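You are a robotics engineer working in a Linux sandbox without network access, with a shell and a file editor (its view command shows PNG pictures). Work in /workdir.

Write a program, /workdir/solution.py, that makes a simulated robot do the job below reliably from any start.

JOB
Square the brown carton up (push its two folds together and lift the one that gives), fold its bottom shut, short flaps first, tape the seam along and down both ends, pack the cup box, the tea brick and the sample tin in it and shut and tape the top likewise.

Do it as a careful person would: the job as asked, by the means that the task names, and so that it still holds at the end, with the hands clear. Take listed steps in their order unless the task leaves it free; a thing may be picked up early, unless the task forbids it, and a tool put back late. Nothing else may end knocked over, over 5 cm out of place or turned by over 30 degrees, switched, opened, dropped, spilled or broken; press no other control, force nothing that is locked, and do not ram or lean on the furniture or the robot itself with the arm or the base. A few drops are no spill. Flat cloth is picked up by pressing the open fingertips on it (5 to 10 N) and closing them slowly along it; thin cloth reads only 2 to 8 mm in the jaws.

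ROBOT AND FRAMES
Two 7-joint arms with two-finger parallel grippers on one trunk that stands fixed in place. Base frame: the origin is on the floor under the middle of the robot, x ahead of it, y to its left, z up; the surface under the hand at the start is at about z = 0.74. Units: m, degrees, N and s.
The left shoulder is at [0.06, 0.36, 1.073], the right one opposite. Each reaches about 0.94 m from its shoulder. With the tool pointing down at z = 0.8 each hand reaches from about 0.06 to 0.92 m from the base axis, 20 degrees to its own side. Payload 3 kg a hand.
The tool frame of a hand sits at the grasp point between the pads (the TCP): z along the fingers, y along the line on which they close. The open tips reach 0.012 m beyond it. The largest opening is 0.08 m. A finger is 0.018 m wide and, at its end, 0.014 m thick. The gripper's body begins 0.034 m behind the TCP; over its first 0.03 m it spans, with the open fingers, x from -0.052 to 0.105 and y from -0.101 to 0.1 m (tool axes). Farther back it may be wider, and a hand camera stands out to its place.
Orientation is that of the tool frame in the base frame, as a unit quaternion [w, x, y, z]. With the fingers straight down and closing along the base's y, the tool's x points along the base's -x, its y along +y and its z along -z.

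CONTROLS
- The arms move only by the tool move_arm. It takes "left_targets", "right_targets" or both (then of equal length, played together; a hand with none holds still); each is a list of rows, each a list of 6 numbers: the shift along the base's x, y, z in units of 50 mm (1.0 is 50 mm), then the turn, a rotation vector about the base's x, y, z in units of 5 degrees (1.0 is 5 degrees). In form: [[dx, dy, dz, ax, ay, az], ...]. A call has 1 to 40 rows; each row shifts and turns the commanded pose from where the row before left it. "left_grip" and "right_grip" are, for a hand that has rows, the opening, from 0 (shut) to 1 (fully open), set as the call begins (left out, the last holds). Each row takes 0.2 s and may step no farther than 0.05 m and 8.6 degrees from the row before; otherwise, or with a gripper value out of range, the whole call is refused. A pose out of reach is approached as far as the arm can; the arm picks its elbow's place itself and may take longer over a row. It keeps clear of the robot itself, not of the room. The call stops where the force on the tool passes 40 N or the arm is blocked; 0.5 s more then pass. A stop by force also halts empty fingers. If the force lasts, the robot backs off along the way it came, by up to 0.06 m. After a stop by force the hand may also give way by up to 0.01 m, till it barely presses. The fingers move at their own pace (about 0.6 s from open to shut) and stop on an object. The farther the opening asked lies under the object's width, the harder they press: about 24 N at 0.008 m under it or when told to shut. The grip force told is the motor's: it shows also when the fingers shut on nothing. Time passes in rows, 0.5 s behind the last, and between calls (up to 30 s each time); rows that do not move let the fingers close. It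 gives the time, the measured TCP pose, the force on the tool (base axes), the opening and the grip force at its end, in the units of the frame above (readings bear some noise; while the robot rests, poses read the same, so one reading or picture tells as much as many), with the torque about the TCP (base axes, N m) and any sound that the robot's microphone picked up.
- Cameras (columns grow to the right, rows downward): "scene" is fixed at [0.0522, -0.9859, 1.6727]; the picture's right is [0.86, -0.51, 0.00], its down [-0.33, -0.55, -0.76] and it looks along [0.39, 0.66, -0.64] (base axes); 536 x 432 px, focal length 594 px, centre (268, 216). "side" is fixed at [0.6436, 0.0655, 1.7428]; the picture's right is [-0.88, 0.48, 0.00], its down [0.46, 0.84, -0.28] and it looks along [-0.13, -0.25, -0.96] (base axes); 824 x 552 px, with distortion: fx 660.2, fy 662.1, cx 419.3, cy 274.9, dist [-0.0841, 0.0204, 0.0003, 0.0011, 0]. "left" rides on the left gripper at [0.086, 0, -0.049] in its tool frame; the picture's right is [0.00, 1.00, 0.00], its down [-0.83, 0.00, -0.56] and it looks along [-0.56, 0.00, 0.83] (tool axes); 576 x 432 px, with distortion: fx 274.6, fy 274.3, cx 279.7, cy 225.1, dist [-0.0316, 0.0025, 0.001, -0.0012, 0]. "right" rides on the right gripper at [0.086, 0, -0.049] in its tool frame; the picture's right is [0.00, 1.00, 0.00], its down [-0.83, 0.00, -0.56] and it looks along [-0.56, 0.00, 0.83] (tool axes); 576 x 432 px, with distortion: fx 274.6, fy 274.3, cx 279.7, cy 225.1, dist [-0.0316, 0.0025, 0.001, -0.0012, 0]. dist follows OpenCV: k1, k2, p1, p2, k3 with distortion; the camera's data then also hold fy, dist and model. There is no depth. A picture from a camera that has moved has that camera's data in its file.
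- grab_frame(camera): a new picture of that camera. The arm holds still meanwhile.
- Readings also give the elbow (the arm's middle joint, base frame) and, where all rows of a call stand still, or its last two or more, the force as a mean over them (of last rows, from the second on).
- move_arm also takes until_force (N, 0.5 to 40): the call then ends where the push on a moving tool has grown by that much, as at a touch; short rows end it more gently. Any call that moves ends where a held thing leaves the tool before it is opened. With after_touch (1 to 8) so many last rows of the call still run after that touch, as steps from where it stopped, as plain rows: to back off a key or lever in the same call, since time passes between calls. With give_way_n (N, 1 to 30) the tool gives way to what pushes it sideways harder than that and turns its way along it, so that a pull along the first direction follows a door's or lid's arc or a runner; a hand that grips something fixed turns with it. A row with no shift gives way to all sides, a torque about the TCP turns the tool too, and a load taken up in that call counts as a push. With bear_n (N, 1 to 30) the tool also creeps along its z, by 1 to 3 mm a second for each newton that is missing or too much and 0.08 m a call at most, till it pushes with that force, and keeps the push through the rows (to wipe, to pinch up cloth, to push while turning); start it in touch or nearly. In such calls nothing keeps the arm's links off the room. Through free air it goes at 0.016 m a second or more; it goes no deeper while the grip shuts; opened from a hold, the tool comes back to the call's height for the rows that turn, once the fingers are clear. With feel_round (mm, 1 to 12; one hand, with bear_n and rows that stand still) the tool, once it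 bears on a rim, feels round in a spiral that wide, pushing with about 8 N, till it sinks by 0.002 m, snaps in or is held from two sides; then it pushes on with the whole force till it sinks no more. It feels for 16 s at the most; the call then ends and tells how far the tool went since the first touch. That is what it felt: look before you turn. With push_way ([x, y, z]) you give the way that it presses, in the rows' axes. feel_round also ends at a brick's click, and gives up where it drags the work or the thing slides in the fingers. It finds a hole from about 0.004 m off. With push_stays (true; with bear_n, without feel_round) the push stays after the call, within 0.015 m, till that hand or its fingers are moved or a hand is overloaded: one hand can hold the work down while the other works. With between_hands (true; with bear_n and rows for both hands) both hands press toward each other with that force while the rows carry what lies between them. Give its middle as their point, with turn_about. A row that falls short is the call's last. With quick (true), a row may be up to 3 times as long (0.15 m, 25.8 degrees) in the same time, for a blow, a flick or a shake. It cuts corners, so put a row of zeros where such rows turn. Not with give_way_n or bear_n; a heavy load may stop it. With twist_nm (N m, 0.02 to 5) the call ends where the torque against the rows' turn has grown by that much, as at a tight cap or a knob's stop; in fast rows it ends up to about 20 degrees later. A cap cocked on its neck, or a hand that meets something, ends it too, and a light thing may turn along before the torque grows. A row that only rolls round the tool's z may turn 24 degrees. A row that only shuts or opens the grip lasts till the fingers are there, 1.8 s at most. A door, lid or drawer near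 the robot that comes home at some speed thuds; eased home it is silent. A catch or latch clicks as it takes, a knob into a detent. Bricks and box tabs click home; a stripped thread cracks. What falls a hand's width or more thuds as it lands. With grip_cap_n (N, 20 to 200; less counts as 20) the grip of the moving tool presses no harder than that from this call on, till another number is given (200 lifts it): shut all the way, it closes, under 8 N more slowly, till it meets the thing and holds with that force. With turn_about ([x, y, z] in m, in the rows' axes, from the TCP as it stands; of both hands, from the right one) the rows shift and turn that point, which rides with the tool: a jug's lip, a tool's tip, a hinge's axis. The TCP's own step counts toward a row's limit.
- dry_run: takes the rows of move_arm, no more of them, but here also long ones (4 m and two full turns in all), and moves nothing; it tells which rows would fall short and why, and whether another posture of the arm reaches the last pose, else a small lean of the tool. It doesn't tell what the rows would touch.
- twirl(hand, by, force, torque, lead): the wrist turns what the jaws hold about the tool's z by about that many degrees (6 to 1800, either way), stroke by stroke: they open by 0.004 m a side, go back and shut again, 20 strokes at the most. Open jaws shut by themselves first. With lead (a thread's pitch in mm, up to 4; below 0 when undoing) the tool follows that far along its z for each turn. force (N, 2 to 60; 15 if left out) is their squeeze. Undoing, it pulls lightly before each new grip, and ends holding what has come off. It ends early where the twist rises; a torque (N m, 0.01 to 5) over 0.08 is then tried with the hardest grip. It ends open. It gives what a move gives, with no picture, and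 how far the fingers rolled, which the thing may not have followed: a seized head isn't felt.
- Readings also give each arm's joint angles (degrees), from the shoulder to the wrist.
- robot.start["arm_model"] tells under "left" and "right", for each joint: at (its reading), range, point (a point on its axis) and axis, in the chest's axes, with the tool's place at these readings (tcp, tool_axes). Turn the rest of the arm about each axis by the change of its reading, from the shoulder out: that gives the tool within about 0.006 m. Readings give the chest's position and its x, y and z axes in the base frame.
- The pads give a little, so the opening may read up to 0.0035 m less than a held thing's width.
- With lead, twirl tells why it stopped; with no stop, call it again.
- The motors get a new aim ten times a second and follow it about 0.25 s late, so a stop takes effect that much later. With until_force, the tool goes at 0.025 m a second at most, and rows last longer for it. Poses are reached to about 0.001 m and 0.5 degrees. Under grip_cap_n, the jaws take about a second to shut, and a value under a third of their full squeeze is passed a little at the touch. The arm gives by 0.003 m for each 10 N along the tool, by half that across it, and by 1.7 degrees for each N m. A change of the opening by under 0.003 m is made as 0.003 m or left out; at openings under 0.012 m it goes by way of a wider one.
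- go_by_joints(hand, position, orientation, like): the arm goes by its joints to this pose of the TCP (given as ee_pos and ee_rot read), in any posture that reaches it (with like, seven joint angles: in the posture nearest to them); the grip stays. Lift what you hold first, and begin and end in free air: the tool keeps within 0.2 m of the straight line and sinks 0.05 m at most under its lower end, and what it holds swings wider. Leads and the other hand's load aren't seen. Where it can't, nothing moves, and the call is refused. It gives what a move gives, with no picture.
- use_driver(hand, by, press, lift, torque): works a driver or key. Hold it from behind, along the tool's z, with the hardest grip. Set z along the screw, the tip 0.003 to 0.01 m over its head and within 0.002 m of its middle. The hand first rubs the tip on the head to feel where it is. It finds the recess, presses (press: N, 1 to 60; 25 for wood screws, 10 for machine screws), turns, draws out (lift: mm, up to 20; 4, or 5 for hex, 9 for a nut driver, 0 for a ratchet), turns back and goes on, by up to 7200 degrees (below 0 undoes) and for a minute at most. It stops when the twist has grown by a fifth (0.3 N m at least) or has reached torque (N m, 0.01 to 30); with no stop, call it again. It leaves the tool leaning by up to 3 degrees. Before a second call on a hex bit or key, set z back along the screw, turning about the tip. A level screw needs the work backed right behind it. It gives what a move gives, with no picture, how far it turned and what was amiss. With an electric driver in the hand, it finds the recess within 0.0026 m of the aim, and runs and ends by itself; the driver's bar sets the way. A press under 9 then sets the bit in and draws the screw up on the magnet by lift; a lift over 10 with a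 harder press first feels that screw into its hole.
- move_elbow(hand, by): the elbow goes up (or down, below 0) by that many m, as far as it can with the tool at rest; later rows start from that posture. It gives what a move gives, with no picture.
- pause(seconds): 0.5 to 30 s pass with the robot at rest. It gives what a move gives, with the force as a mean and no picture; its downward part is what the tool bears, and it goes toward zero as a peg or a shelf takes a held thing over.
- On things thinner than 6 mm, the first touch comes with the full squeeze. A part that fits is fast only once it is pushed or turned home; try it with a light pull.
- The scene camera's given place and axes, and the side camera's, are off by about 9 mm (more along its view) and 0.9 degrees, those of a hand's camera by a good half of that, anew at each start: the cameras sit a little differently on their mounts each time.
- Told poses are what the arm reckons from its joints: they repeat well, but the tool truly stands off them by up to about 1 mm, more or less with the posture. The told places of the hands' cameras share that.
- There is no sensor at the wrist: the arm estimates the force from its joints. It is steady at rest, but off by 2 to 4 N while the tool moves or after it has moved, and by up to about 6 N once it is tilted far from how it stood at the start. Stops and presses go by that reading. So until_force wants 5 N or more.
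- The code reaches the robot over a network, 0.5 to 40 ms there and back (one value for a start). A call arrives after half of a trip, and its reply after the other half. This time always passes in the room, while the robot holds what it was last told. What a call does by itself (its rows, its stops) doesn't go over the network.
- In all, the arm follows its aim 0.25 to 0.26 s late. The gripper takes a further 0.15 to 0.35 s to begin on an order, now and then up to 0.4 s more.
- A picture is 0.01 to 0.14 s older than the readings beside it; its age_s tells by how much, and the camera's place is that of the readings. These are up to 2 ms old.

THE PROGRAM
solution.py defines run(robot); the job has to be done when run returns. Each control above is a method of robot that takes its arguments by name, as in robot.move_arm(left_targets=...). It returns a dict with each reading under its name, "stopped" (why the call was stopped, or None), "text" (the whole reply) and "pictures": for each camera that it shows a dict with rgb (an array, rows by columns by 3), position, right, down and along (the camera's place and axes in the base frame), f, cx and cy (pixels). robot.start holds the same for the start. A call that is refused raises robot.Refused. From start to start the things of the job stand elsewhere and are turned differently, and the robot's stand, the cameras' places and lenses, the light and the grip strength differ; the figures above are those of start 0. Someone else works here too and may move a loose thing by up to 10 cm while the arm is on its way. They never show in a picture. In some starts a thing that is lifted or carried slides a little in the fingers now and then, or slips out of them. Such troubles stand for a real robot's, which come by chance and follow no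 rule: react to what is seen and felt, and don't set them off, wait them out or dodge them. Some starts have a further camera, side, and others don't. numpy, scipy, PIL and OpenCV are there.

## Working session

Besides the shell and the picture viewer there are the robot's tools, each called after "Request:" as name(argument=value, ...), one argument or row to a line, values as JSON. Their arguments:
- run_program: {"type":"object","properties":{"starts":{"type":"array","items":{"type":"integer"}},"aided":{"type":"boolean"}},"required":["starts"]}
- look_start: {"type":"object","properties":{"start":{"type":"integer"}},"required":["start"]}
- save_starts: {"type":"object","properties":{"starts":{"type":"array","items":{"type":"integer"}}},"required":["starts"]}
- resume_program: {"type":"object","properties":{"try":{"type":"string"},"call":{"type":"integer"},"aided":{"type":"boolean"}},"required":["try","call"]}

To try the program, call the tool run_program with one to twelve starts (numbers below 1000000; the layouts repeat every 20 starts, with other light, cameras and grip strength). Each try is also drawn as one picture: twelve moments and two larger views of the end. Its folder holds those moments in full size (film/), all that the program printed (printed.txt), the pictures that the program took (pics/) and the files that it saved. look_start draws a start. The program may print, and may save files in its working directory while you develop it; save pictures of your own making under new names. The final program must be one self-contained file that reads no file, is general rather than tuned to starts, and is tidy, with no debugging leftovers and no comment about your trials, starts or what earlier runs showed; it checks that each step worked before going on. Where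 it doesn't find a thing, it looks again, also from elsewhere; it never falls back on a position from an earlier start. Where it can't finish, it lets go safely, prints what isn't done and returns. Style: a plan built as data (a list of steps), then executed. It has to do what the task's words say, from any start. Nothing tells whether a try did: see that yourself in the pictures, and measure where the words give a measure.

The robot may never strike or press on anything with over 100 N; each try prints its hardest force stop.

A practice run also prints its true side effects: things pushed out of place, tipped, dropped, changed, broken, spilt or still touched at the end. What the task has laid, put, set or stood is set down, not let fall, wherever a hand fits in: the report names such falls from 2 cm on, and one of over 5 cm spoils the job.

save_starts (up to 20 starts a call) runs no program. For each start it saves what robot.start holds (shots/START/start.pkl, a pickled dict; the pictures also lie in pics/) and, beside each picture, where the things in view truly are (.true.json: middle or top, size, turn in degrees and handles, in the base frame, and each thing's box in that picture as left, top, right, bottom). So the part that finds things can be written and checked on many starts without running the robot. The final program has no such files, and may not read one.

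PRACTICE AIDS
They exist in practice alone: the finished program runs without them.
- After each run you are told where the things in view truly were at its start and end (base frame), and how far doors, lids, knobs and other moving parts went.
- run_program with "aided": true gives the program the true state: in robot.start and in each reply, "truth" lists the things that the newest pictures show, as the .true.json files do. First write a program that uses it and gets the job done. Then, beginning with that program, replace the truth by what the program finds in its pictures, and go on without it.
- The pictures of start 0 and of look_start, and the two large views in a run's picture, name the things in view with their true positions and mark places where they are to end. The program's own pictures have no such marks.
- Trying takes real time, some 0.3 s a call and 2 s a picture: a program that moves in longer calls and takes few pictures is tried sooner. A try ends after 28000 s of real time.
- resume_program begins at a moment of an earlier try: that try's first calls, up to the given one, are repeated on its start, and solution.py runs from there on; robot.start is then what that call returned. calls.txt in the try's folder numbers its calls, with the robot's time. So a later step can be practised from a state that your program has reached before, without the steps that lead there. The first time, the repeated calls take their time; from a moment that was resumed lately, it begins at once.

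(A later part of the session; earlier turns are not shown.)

```bash
cd /workdir && wc -l src/*.py && cat mk.sh && cat src/a_*.py src/b_*.py
```

```text
   75 src/a_geom.py
  151 src/b_arms.py
  172 src/c_view.py
  283 src/d_find.py
  142 src/e_layout.py
  743 src/f_steps.py
  106 src/g_main.py
 1672 total
#!/bin/bash
cd /workdir; cat "$@" > solution.py; python3 -m py_compile solution.py
"""Erects, packs and tapes a carton with two arms.

The job is a list of steps (PLAN, at the end of the file). Each step looks at what it is about to
touch, acts, and looks again to see that it worked. Lengths are in m, angles in degrees, forces in N.
"""
import itertools
from contextlib import suppress
from dataclasses import dataclass, field, replace
from functools import partial

import cv2
import numpy as np
from scipy import ndimage, optimize
from scipy.spatial.transform import Rotation

# ------------------------------------------------------------------------------------ geometry

X, Y, Z = np.eye(3)
HANDS = ('left', 'right')
SIDE = {'left': 1, 'right': -1}
TABLE = 0.74


def vec(*values):
    return np.array(values, float)


def sin(degrees):
    return np.sin(np.radians(degrees))


def cos(degrees):
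    return np.cos(np.radians(degrees))


def unit(v):
    return np.asarray(v, float) / np.linalg.norm(v)


def heading(yaw):
    return vec(cos(yaw), sin(yaw), 0)


def yaw_of(v):
    return float(np.degrees(np.arctan2(v[1], v[0])))


def wrap(angle, period=360):
    return (angle + period / 2) % period - period / 2


def turn(axis, degrees):
    return Rotation.from_rotvec(unit(axis) * np.radians(degrees)).as_matrix()


def at_height(p, z):
    return vec(p[0], p[1], z)


def tool(fingers, camera):
    """Orientation of a hand whose fingers point along `fingers`, with its camera toward `camera`."""
    z = unit(fingers)
    x = unit(camera - z * (camera @ z))
    return np.column_stack([x, np.cross(z, x), z])


def leaning(outward, lean):
    """Orientation of a hand that leans from the vertical toward `outward`, camera on that side."""
    return tool(-(outward * sin(lean) + Z * cos(lean)), outward)


class Failed(Exception):
    """A step could not be done."""


# ---------------------------------------------------------------------------------------- arms


class Slipped(Failed):
    """What a hand held has left it."""

    def __init__(self, name):
        super().__init__(f'the {name} slipped out of the fingers')
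        self.name = name


def shoulder(hand):
    return vec(0.06, 0.36 * SIDE[hand], 1.073)


def bearing(hand, place):
    return yaw_of(place - shoulder(hand))


def wrist_roll(hand, place, rot):
    """About what the last joint reads with a downward hand in this pose. Its range is 164 to either side of -45."""
    return wrap(SIDE[hand] * (yaw_of(-rot[:, 0]) - bearing(hand, place)) + 45) - 45


class Arms:
    """Moves the hands through poses (place, rotation matrix) and keeps the latest readings."""

    def __init__(self, robot):
        self.robot = robot
        self.reply = robot.start
        self.aim = {hand: self.pose(hand) for hand in HANDS}
        self.load = None            # (hand, name, width) of the thing that is being carried

    def pose(self, hand):
        w, *xyz = self.reply[hand + '_ee_rot']
        return vec(*self.reply[hand + '_ee_pos']), Rotation.from_quat([*xyz, w]).as_matrix()

    def force(self, hand):
        return vec(*self.reply[hand + '_wrist_force'])

    def opening(self, hand):
        return self.reply[hand + '_grip_width']

    def unwound(self, paths):
        """The paths, with a stop put first where a downward hand has to turn the way round that its wrist allows."""
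        stops, widest = {}, 0
        for hand, path in paths.items():
            places, rots = zip(self.aim[hand], path[0])
            rolls = [SIDE[hand] * wrist_roll(hand, place, rot) + bearing(hand, place) for place, rot in zip(places, rots)]
            stops[hand] = np.mean(places, axis=0), leaning(-heading(np.mean(rolls)), 0)
            widest = max(widest, np.ptp(rolls) * all(rot[2, 2] < -0.5 for rot in rots))
        return {hand: [stops[hand], *path] for hand, path in paths.items()} if widest > 150 else paths

    def rows(self, paths, step, swing):
        """The rows for move_arm that lead each hand through its poses, in step with the other."""
        rows = {hand: [] for hand in paths}
        for poses in zip(*paths.values()):
            legs = {}
            for hand, (place, rot) in zip(paths, poses):
                last_place, last_rot = self.aim[hand]
                legs[hand] = place - last_place, Rotation.from_matrix(rot @ last_rot.T).as_rotvec(degrees=True)
                self.aim[hand] = place, rot
            count = max(max(np.linalg.norm(shift) / step, np.linalg.norm(spin) / swing) for shift, spin in legs.values())
            count = max(1, int(np.ceil(count - 1e-6)))
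            for hand, (shift, spin) in legs.items():
                rows[hand] += [(np.r_[shift / 0.05, spin / 5] / count).tolist()] * count
        return rows

    def move(self, paths, grip=None, step=0.04, swing=7.5, slack=0.008, **options):
        """Moves along `paths` ({hand: poses}). Tells whether the move ended at a touch that was asked for."""
        rows = self.rows(self.unwound(paths), step, swing)
        if grip is not None:
            options.update({hand + '_grip': float(np.clip(grip / 0.08, 0, 1)) for hand in paths})
        for first in range(0, max(map(len, rows.values())), 40):
            targets = {hand + '_targets': part[first:first + 40] for hand, part in rows.items()}
            self.reply = self.robot.move_arm(**targets, **options)
            if self.reply['stopped']:
                break
        stopped = self.reply['stopped'] or ''
        astray = []
        for hand in paths:
            (place, rot), (aim_place, aim_rot) = self.pose(hand), self.aim[hand]
            off = np.linalg.norm(place - aim_place) + 0.1 * Rotation.from_matrix(rot @ aim_rot.T).magnitude()
            if stopped or 'bear_n' in options:
                self.aim[hand] = place, rot
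            elif off > slack + np.linalg.norm(self.force(hand)) / 1500 and np.abs(rows[hand]).max() > 1e-6:
                self.aim[hand] = place, rot
                astray.append(hand)
        if self.load and ('left the' in stopped or self.opening(self.load[0]) < self.load[2] / 2):
            (_, name, _), self.load = self.load, None
            raise Slipped(name)
        if astray or (stopped and 'until_force' not in options):
            raise Failed(stopped or f'the {astray[0]} hand fell short of its aim')
        return bool(stopped)

    def persist(self, paths, **options):
        """Moves to one pose for each hand, and goes on when the card's jolt against a hand has stopped it."""
        for _ in range(2):
            with suppress(Failed):
                return self.move(paths, **options)
        return self.move(paths, **options)

    def feel_to(self, hand, place, rot, trouble):
        """Lowers the hand slowly to a pose that should be free, and gives up at a touch."""
        if self.go(hand, place, rot, step=0.005, until_force=12):
            raise Failed(trouble)

    def both(self, pose_of, waypoints, **options):
        """Moves both hands; pose_of(side, *waypoint) is a hand's pose, with side 1 left and -1 right."""
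        return self.move({hand: [pose_of(SIDE[hand], *point) for point in waypoints] for hand in HANDS}, **options)

    def go(self, hand, place, rot=None, **options):
        return self.move({hand: [(place, self.aim[hand][1] if rot is None else rot)]}, **options)

    def shift(self, hand, offset, **options):
        return self.go(hand, self.aim[hand][0] + offset, **options)

    def grip(self, hand, opening, force=200):
        self.move({hand: [self.aim[hand]] * 3}, grip=opening, grip_cap_n=force)

    def grasp(self, hand, name, width):
        self.grip(hand, 0)
        self.wait(0.5)
        if abs(self.opening(hand) - width) > 0.002 + width / 10:
            raise Failed(f'the {name} is not in the fingers')
        self.load = hand, name, width

    def let_go(self, gap=0.012):
        (hand, _, width), self.load = self.load, None
        self.grip(hand, width + gap)

    def wait(self, seconds):
        self.reply = self.robot.pause(seconds=seconds)

    def relax(self, hand):
        """Brings the elbow back upright, if it has wandered, with the hand staying where it is."""
        joints = self.reply[hand + '_joint angles']
        if np.linalg.norm(self.pose(hand)[0] - self.aim[hand][0]) > 0.0025:
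            self.aim[hand] = self.pose(hand)
        if abs(joints[2]) < 15 and abs(joints[4]) < 45:
            return
        place, rot = self.aim[hand]
        x, y, z, w = Rotation.from_matrix(rot).as_quat().tolist()
        upright = [-SIDE[hand] * bearing(hand, place), 5, 0, 105, 0, 65, wrist_roll(hand, place, rot)]
        try:
            self.reply = self.robot.go_by_joints(hand=hand, position=place.tolist(), orientation=[w, x, y, z], like=upright)
        except self.robot.Refused:
            return
        self.aim[hand] = self.pose(hand)
```

```bash
cd /workdir && cat src/c_*.py src/d_*.py
```

```text
# ------------------------------------------------------------------------------------- cameras

CAMERA_PLACE = vec(0.086, 0, -0.049)
CAMERA_AXES = np.column_stack([Y, unit([-0.826, 0, -0.5636]), unit([-0.5636, 0, 0.826])])
FINGERTIPS = np.array([[-0.0073, -0.0493, 0.006], [-0.0073, 0.0493, 0.006]])
FINGER_HULL = [(x, y, z) for x in (-0.013, 0.013)
               for y, z in ((-0.004, 0.015), (0.017, 0.015), (-0.004, -0.04), (0.04, -0.04))]

# A colour is a stretch in the plane of log(R/G) and log(B/G), the tolerance around it,
# and its range of log(G), all relative to the grey of the table.
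COLOURS = {
    'table': ((0, 0), (0, 0), 0.07, -0.75, 0.33),
    'card': ((0.21, -0.31), (0.33, -0.50), 0.16, -2.0, 0.6),
    'tape': ((0.38, -0.66), (0.50, -0.85), 0.14, -1.5, 0.6),
    'red': ((0.65, -0.08), (1.1, -0.08), 0.25, -1.8, 0.4),
    'red or tape': ((0.5, -0.8), (0.9, -0.2), 0.45, -2.2, 0.6),
    'blue': ((-0.25, 0.35), (-0.65, 0.7), 0.2, -2.0, 0.3),
    'green': ((-0.27, -0.17), (-0.7, -0.3), 0.16, -2.4, 0.1),
    'deep green': ((-0.32, -0.24), (-0.6, -0.3), 0.085, -2.4, 0.1),
    'cream': ((0.085, -0.18), (0.05, -0.225), 0.08, -1.3, 1.0),
    'lit cream': ((0.085, -0.18), (0.085, -0.18), 0.07, -0.25, 1.0),
}


def aim_camera(eye, target, down):
    """Hand pose that puts its camera at `eye`, looking at `target`, with `down` toward the fingers."""
    along = unit(target - eye)
    down = unit(down - along * (down @ along))
    rot = np.column_stack([np.cross(down, along), down, along]) @ CAMERA_AXES.T
    return eye - rot @ CAMERA_PLACE, rot


class View:
    """An undistorted picture of a hand camera, and the place it was taken from."""

    def __init__(self, picture, opening):
        self.lens = np.array([[picture['f'], 0, picture['cx']],
                              [0, picture.get('fy', picture['f']), picture['cy']], [0, 0, 1]])
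        raw = np.ascontiguousarray(picture['rgb'])
        self.rgb = cv2.undistort(raw, self.lens, np.array(picture.get('dist', np.zeros(5)), float))
        self.told_eye = np.array(picture['position'], float)
        self.told_axes = Rotation.from_matrix(
            np.column_stack([picture['right'], picture['down'], picture['along']])).as_matrix()
        self.correct(np.zeros(6))
        self.clear = np.full(raw.shape[:2], 1, np.uint8)
        self.opening = opening
        self.tint = self.light = None

    def correct(self, error):
        """Applies the camera's mounting error: a shift and a rotation vector in its own axes."""
        self.eye = self.told_eye + self.told_axes @ error[:3]
        self.axes = self.told_axes @ Rotation.from_rotvec(error[3:]).as_matrix()
        return self

    def develop(self, error, grey):
        """Corrects the place, takes the colours relative to the table's grey and masks the fingers."""
        self.correct(error)
        level = np.log(cv2.GaussianBlur(self.rgb.astype(np.float32), (0, 0), 0.7) + 8) - grey.astype(np.float32)
        self.light = level[..., 1]
        self.tint = np.dstack([level[..., 0] - self.light, level[..., 2] - self.light])
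        for side in (1, -1):
            finger = [(x, side * (self.opening / 2 + y), z) for x, y, z in FINGER_HULL]
            self.hide(self.from_hand(np.array(finger)))
        return self

    def hide(self, points):
        cv2.fillConvexPoly(self.clear, cv2.convexHull(self.project(points).astype(np.int32)), 0)

    def colour(self, name):
        """How much each pixel is of one of the COLOURS, from 0 to 1."""
        first, last, tolerance, darkest, brightest = COLOURS[name]
        span = np.subtract(last, first).astype(np.float32)
        offset = self.tint - np.float32(first)
        along = np.clip(offset @ span / (span @ span + 1e-9), 0, 1)
        miss = np.linalg.norm(offset - along[..., None] * span, axis=2) / tolerance
        lit = np.minimum(self.light - darkest, brightest - self.light) / 0.1
        return np.clip(1.5 - miss, 0, 1) * np.clip(0.5 + lit, 0, 1)

    def mask(self, colours):
        """Where the first of these colours is, and the others close by it."""
        main = self.colour(colours[0])
        near = cv2.dilate(main, np.ones((21, 21), np.uint8))
        return np.max([main] + [np.minimum(self.colour(name), near) for name in colours[1:]], axis=0)

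    def sample(self, image, points):
        """Values of `image` at the points' pixels, and whether these are in view."""
        pixels = self.project(points).astype(np.float32).reshape(-1, points.shape[-2], 2)
        values = cv2.remap(image, pixels, None, cv2.INTER_LINEAR)
        seen = cv2.remap(self.clear, pixels, None, cv2.INTER_NEAREST)
        return values.reshape(points.shape[:-1]), seen.reshape(points.shape[:-1]) > 0

    def from_hand(self, points):
        """Base coordinates of points given in the frame of the hand that carries the camera."""
        return self.told_eye + (points - CAMERA_PLACE) @ CAMERA_AXES @ self.told_axes.T

    def project(self, points):
        p = (np.asarray(points) - self.eye) @ self.axes @ self.lens.T
        return p[..., :2] / np.maximum(p[..., 2:], 1e-3)

    def rays(self, pixels):
        pixels = np.asarray(pixels, float)
        return np.insert(pixels, 2, 1, axis=-1) @ np.linalg.inv(self.lens).T @ self.axes.T

    def on_plane(self, pixels, z):
        rays = self.rays(pixels)
        return self.eye + rays * (z - self.eye[2]) / np.minimum(rays[..., 2:], -1e-3)


def table_grey(views):
    """The logarithm of the table's colour as one camera sees it."""
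    levels = []
    for view in views:
        pixels = np.dstack(np.meshgrid(np.arange(0, view.rgb.shape[1], 4), np.arange(0, 300, 4)))
        level = np.log(view.rgb[pixels[..., 1], pixels[..., 0]] + 8.0)
        spot = view.on_plane(pixels, TABLE)
        middle = (np.abs(spot[..., 0] - 0.48) < 0.14) & (np.abs(spot[..., 1] + 0.1) < 0.5)
        levels.append(level[middle & (np.ptp(level, axis=2) < 0.25)])
    return np.median(np.vstack(levels), axis=0)


def fingertip_pixels(views):
    """Centres of the two black fingertips, which alone stay dark in all of the views."""
    grey = np.max([cv2.cvtColor(v.rgb, cv2.COLOR_RGB2GRAY) for v in views], axis=0)
    centres = []
    for col, row in views[0].project(views[0].from_hand(FINGERTIPS)).astype(int):
        top, left = max(row - 70, 0), max(col - 70, 0)
        window = grey[top:row + 70, left:col + 70]
        dark = window < 0.55 * np.percentile(window, 6) + 0.45 * np.percentile(window, 45)
        labels, count = ndimage.label(ndimage.binary_opening(dark, iterations=4))
        sizes = ndimage.sum_labels(dark, labels, range(1, count + 1))
        centres.append(vec(*ndimage.center_of_mass(labels == 1 + np.argmax(sizes))[::-1]) + (left, top))
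    return np.array(centres)


def mounting_error(views):
    """The camera's error on its mount, from the fingertips and from features seen in several views."""
    sift = cv2.SIFT_create(contrastThreshold=0.02, enable_precise_upscale=True)
    features = [sift.detectAndCompute(cv2.cvtColor(v.rgb, cv2.COLOR_RGB2GRAY), None) for v in views]
    pairs = []
    for (a, (keys_a, desc_a)), (b, (keys_b, desc_b)) in itertools.combinations(zip(views, features), 2):
        good = [m for m, n in cv2.BFMatcher().knnMatch(desc_a, desc_b, k=2) if m.distance < 0.8 * n.distance]
        pix_a = np.array([keys_a[m.queryIdx].pt for m in good]).reshape(-1, 2)
        pix_b = np.array([keys_b[m.trainIdx].pt for m in good]).reshape(-1, 2)
        moved = np.linalg.norm(pix_a - pix_b, axis=1) > 4
        pairs.append((a, b, pix_a[moved], pix_b[moved]))
    tips = fingertip_pixels(views)
    spread = vec(0.004, 0.004, 0.004, 0.008, 0.008, 0.008)

    def epipolar_misses():
        out = []
        for a, b, pix_a, pix_b in pairs:
            base, ray_a, ray_b = b.eye - a.eye, a.rays(pix_a), b.rays(pix_b)
            line_a, line_b = np.cross(ray_b, base) @ a.axes, np.cross(base, ray_a) @ b.axes
            norm = np.sqrt((line_a[:, :2] ** 2 + line_b[:, :2] ** 2).sum(1))
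            out.append((np.cross(base, ray_a) * ray_b).sum(1) / norm * a.lens[0, 0])
        return np.concatenate(out)

    def residuals(scaled, keep, gate):
        for view in views:
            view.correct(scaled * spread)
        misses = epipolar_misses()[keep]
        softened = misses / np.sqrt(1 + (3 * misses / gate) ** 2)
        tip_misses = views[0].project(views[0].from_hand(FINGERTIPS)) - tips
        return np.r_[softened, 3 * tip_misses.ravel(), 0.5 * scaled]

    scaled = np.zeros(6)
    for gate in (15, 5, 2):
        keep = np.abs(epipolar_misses()) < gate
        scaled = optimize.least_squares(residuals, scaled, args=(keep, gate)).x
    return scaled * spread


# ----------------------------------------------------------------------------- shapes of things

LENGTH, WIDTH = 0.204, 0.144        # of the carton, between the middles of its walls
WALL, FLAP, CARD = 0.111, 0.071, 0.0035
GOODS = {'cup box': (0.1, 0.054, 0.044), 'tea brick': (0.09, 0.052, 0.026), 'sample tin': (0.055, 0.055, 0.044)}
GUN_REEL = vec(-0.106, 0.0605, 0)   # the gun's frame: roller at 0, x toward the nose, y up in use
GUN_MIDDLE = 0.029                  # the height of its middle plane as it lies


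def block(xs, ys, zs):
    return np.array(list(itertools.product(xs, ys, zs)), float)


GUN_HANDLE = block((-0.294, -0.165), (0.0234, 0.0446), (-0.0125, 0.0145))


def cylinder(radius, zs, centre=(0, 0)):
    return np.array([(centre[0] + radius * cos(a), centre[1] + radius * sin(a), z)
                     for a in range(0, 360, 15) for z in zs])


@dataclass
class Thing:
    """Something on the table. `form(*joints)` lists its convex parts, in its own frame."""
    form: callable
    colours: tuple
    period: int = 360               # its looks repeat after this turn
    joints: tuple = ()
    slack: tuple = ()               # how far each joint may be from its expected value
    bulk: tuple = ()                # further parts, which are not of its colours
    screens: tuple = ()             # such parts that may hide its outline
    mark: tuple = ()                # a narrower colour, which tells it from things that look alike
    size: tuple = ()
    roll: int = 0                   # about its length: 180 upside down, 90 or -90 on edge
    x: float = 0.0
    y: float = 0.0
    yaw: float = 0.0
    quality: float = 0.0

    @property
    def place(self):
        return vec(self.x, self.y, TABLE)

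    def placed(self, parts):
        rot = turn(Z, self.yaw)
        return [part @ rot.T + self.place for part in parts]

    def parts(self, whole=False):
        return self.placed([*self.form(*self.joints), *(self.bulk + self.screens if whole else ())])

    def moved(self, place, yaw):
        return replace(self, x=place[0], y=place[1], yaw=yaw)


def flat_carton():
    """The flat carton. Its x points to the fold that gives, its y to the top flaps."""
    parts = [block((-0.1695, 0.1695), (-0.0555, 0.0555), (0.002, 0.011)),
             block((-0.1673, 0.1673), (-0.125, 0.125), (0.002, 0.011))]
    for part in parts:
        part[1::2, 2] += 0.02 * part[1::2, 0]
    return Thing(lambda: parts, ('card',), 180)


def lying_tube(angle):
    """The carton on its front wall, turned like the flat one. `angle` is how far its side walls have risen."""
    def form(angle):
        lean = vec(cos(angle), 0, sin(angle)) * WIDTH
        front = block((-LENGTH / 2, LENGTH / 2), (-0.125, 0.125), (0,)) - lean * X / 2
        return [np.vstack([front, front + lean + Z * CARD])]
    return Thing(form, ('card',), 180, (angle,), (15,))


def box(length, width, height, short=None, long=None):
    """The carton as a box. Its upper flaps, if given, lean inward from upright by these angles."""
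    def form(shear, *angles):
        x, y = length / 2 - 0.0027, width / 2 - 0.0027     # its corners are open by the card's thickness
        parts = [block((-x, x), (-y, y), (0, height))]
        for out, angle in zip((Y, -Y, X, -X), angles):
            along = np.cross(Z, out)
            hinge = out * (LENGTH if out[0] else WIDTH) / 2 + Z * (height - (0.004 if out[0] else 0))
            tip = hinge + FLAP * (Z * cos(angle) - out * sin(angle))
            half = along * ((WIDTH if out[0] else LENGTH) / 2 - 0.004)
            parts.append(np.array([hinge + half, hinge - half, tip + half, tip - half]))
        return [part + np.outer(part[:, 1], X) * sin(shear) for part in parts]

    angles = (() if long is None else (long, long)) + (() if short is None else (short, short))
    return Thing(form, ('card', 'tape'), 180, (0, *angles), (3, *[20] * len(angles)),
                 size=(length, width, height))


def good(name, size):
    """One of the goods, lying so that it has this length, width and height."""
    length, width, height = size
    if name != 'sample tin':
        body = block((-length / 2, length / 2), (-width / 2, width / 2), (0, height))
    elif length == width:
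        body = cylinder(width / 2, (0, height))
    else:
        body = cylinder(height / 2, (-width / 2, width / 2)) @ turn(X, 90).T + Z * height / 2
    colours = {'sample tin': ('green', 'cream'), 'cup box': ('blue',), 'tea brick': ('cream',)}[name]
    return Thing(lambda: [body], colours, 180, mark=('deep green',) if 'green' in colours else (), size=size)


def gun():
    """The tape gun, lying right side up and known by its red handle and hub."""
    parts = [GUN_HANDLE + Z * GUN_MIDDLE, cylinder(0.0363, (0.0543,), GUN_REEL)]
    rest = np.vstack([cylinder(0.056, (0, 0.058), GUN_REEL), cylinder(0.014, (0, 0.058)),
                      block((-0.18, -0.01), (0.015, 0.04), (0, 0.058))])
    return Thing(lambda: parts, ('red',), bulk=(rest,))


def fallen_gun(roll):
    """The tape gun's reel, roller, handle and grey side plate, at rest after a roll about its length."""
    reel, roller = cylinder(0.054, (-0.025, 0.025), GUN_REEL), cylinder(0.013, (-0.025, 0.025))
    plate = np.insert([(-0.184, 0.015), (-0.184, 0.079), (-0.075, 0.079), (0.013, 0.003), (0, -0.013)], 2, -GUN_MIDDLE, axis=1)
    rot = turn(Y, {90: -7, -90: -21.5}.get(roll, 0)) @ turn(X, roll)
    floor = Z * ((reel @ rot.T)[:, 2].min() - 0.004 * (roll > -90))
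    *parts, plate = [part @ rot.T - floor for part in (reel, roller, GUN_HANDLE, plate)]
    return Thing(lambda: parts, ('red or tape',), screens=(plate,), roll=roll)


# ------------------------------------------------------------------------------- finding things

CELL = 0.004
GRID = np.dstack(np.meshgrid(np.arange(0.12, 0.96, CELL), np.arange(-0.9, 0.7, CELL), indexing='ij'))


def near(place, radius):
    return np.linalg.norm(GRID - place[:2], axis=2) < radius


def paint(shape, polygons, origin):
    """A map of that shape on which the convex hulls of the polygons are set."""
    image = np.zeros(shape, np.uint8)
    for points in polygons:
        cells = (np.asarray(points)[:, :2] - origin)[:, ::-1] / CELL
        cv2.fillConvexPoly(image, cv2.convexHull(np.round(cells * 8).astype(np.int32)), 1, shift=3)
    return image


def plan_view(views, images, z):
    """The mean of the views' images on the level plane at z, and how many of them see each cell."""
    samples = [view.sample(image, np.insert(GRID, 2, z, axis=2)) for view, image in zip(views, images)]
    count = sum(seen.astype(np.float32) for _, seen in samples)
    return sum(values * seen for values, seen in samples) / np.maximum(count, 1), count


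def guesses(views, masks, thing, allowed, count=4):
    """The likeliest poses of the thing, by matching its ground plan to the views."""
    heights = np.vstack(thing.form(*thing.joints))[:, 2]
    seen, _ = plan_view(views, masks, TABLE + min(heights.max(), 0.05))
    reach = int(np.linalg.norm(np.vstack(thing.form(*thing.joints))[:, :2], axis=1).max() / CELL) + 6
    best, best_yaw = np.full(seen.shape, -1.0), np.zeros(seen.shape)
    for yaw in range(0, thing.period, 6):
        inside = paint((2 * reach + 1,) * 2, thing.moved((0, 0), yaw).parts(), -reach * CELL)
        around = cv2.dilate(inside, np.ones((9, 9), np.uint8)) - inside
        kernel = inside / inside.sum() - 0.6 * around / around.sum()
        score = cv2.filter2D(seen, -1, kernel, borderType=cv2.BORDER_CONSTANT)
        best_yaw[score > best] = yaw
        best = np.maximum(best, score)
    best[~allowed] = -1
    poses = []
    while len(poses) < count and best.max() > 0.15:
        cell = np.unravel_index(best.argmax(), best.shape)
        poses.append(thing.moved(GRID[cell], best_yaw[cell]))
        best[np.linalg.norm(GRID - GRID[cell], axis=2) < 0.025] = -1
    return poses


def outline(view, thing):
    """Points on the silhouette, as weights on the parts' corners, and its outward normals there."""
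    parts = thing.parts()
    screens = [cv2.convexHull(view.project(part).astype(np.float32)) for part in thing.placed(thing.screens)]
    corners = view.project(np.vstack(parts))
    starts = np.cumsum([0] + [len(part) for part in parts])
    hulls = [a + cv2.convexHull(corners[a:b].astype(np.float32), returnPoints=False).ravel()
             for a, b in zip(starts, starts[1:])]
    weights, normals = [], []
    for hull in hulls:
        others = screens + [corners[other].astype(np.float32) for other in hulls if other is not hull]
        for a, b in zip(hull, np.roll(hull, -1)):
            edge = corners[b] - corners[a]
            normal = vec(edge[1], -edge[0]) / (np.linalg.norm(edge) + 1e-9)
            count = int(min(np.linalg.norm(edge) / 6 + 0.7, 40))
            for share in (np.arange(count) + 0.5) / max(count, 1):
                beyond = tuple(corners[a] + share * edge + 3 * normal)
                if all(cv2.pointPolygonTest(other, beyond, False) < 0 for other in others):
                    row = np.zeros(len(corners))
                    row[a], row[b] = 1 - share, share
                    weights.append(row)
                    normals.append(normal)
    return np.reshape(weights, (-1, len(corners))), np.reshape(normals, (-1, 2))


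def edges(view, mask, thing, reach):
    """For the silhouette's points in view: weights, normals, the nearest edge's pixel, its contrast."""
    weights, normals = outline(view, thing)
    pixels = view.project(weights @ np.vstack(thing.parts()))
    offsets = np.arange(-reach - 3, reach + 4)
    probes = (pixels[:, None] + normals[:, None] * offsets[:, None]).astype(np.float32)
    if not len(probes):
        return weights, normals, pixels, np.zeros(0)
    profile = cv2.remap(mask, probes, None, cv2.INTER_LINEAR)
    in_view = cv2.remap(view.clear, probes, None, cv2.INTER_NEAREST)[:, reach:reach + 7].all(axis=1)
    windows = np.lib.stride_tricks.sliding_window_view(profile, 7, axis=1)
    contrast = (windows[..., :3] - windows[..., 4:]).mean(axis=2)
    pick = np.argmax(contrast - 0.2 * np.abs(offsets[3:-3]) / reach, axis=1)
    rows = np.arange(len(pick))
    falls = np.maximum(-np.diff(windows[rows, pick], axis=1), 0)
    offset = pick - reach + falls @ np.arange(-2.5, 3) / (falls.sum(axis=1) + 1e-6)
    found = pixels + normals * offset[:, None]
    return weights[in_view], normals[in_view], found[in_view], contrast[rows, pick][in_view]


def fit(views, masks, thing):
    """Draws the thing's silhouette onto the edges in the views; its quality is the share that lies on one."""
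    start = np.r_[thing.x, thing.y, thing.yaw, thing.joints]
    scale = np.r_[0.03, 0.03, 15, thing.slack]

    def posed(change):
        x, y, yaw, *joints = start + change * scale
        return replace(thing, x=x, y=y, yaw=yaw, joints=tuple(joints))

    def misses(change, matches):
        corners = np.vstack(posed(change).parts())
        return np.concatenate([((view.project(weights @ corners) - found) * normals).sum(axis=1)
                               for view, (weights, normals, found, _) in zip(views, matches)])

    change = np.zeros(len(start))
    for reach in (20, 14, 9, 5, 3):
        matches = [edges(view, mask, posed(change), reach) for view, mask in zip(views, masks)]
        strong = np.concatenate([contrast for *_, contrast in matches]) > 0.35
        if strong.sum() < max(8, 3 * len(views)):
            return replace(thing, quality=0)
        change = optimize.least_squares(lambda c: np.r_[misses(c, matches)[strong], 2 * c], change,
                                        loss='soft_l1', f_scale=reach / 5, max_nfev=8).x
    on_edge = strong & (np.abs(misses(change, matches)) < 2.5)
    return replace(posed(change), quality=on_edge.sum() / (len(on_edge) + 5))


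def locate(views, variants, allowed, expected=None):
    """The variant and pose that suit the views best, looked for on the allowed cells; or None."""
    mark, colours = variants[0].mark, variants[0].colours
    masks = [view.mask(colours) for view in views]
    marked = [view.mask(mark + colours) for view in views] if mark else masks
    starts = [guess for thing in variants for guess in guesses(views, marked, thing, allowed)]
    if expected is not None:
        starts = [replace(guess, yaw=expected.yaw + wrap(guess.yaw - expected.yaw, 180) * own)
                  for guess in starts for own in (0, 1)]
        starts += [thing.moved(expected.place, expected.yaw) for thing in variants]
    return max((fit(views, masks, start) for start in starts), key=lambda thing: thing.quality, default=None)


def printed_end_first(views, flat):
    """The flat carton, turned so that its x points to the end that bears the red print."""
    spots = np.dstack(np.meshgrid(np.arange(0, 0.15, 0.002), np.arange(-0.03, 0.03, 0.002), 0.012)).reshape(1, -1, 3)

    def redness(yaw):
        samples = [view.sample(view.tint.sum(axis=2), spots @ turn(Z, yaw).T + flat.place) for view in views]
        values = np.concatenate([values[seen] for values, seen in samples])
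        return np.percentile(values, 93) - np.median(values) if len(values) > 300 else 0.06

    return replace(flat, yaw=wrap(max((flat.yaw, flat.yaw + 180), key=redness)))


def bare_table(views, things):
    """The cells of the table that are empty but for these things."""
    looks = []
    for view in views:
        slope = np.hypot(*np.gradient(cv2.GaussianBlur(view.light, (0, 0), 1.0)))
        looks.append(cv2.GaussianBlur(view.colour('table'), (0, 0), 1.0) * np.clip(2 - slope / 0.03, 0, 1))
        for part in [part for thing in things for part in thing.parts(whole=True)]:
            middle = part.mean(axis=0)
            view.hide(part + 0.008 * np.sign(part - middle))
    bare, count = plan_view(views, looks, TABLE)
    covered = paint(bare.shape, [part for thing in things for part in thing.parts(whole=True)], GRID[0, 0])
    distance = CELL * ndimage.distance_transform_edt(covered == 0)
    covered = (distance < 0.012) | (distance < 0.05) & (count < 2)
    bare = ndimage.binary_opening((bare > 0.55) & (count > 0) | covered, np.ones((5, 5)))
    labels, _ = ndimage.label(bare)
    return labels == np.bincount(labels[bare]).argmax()
```

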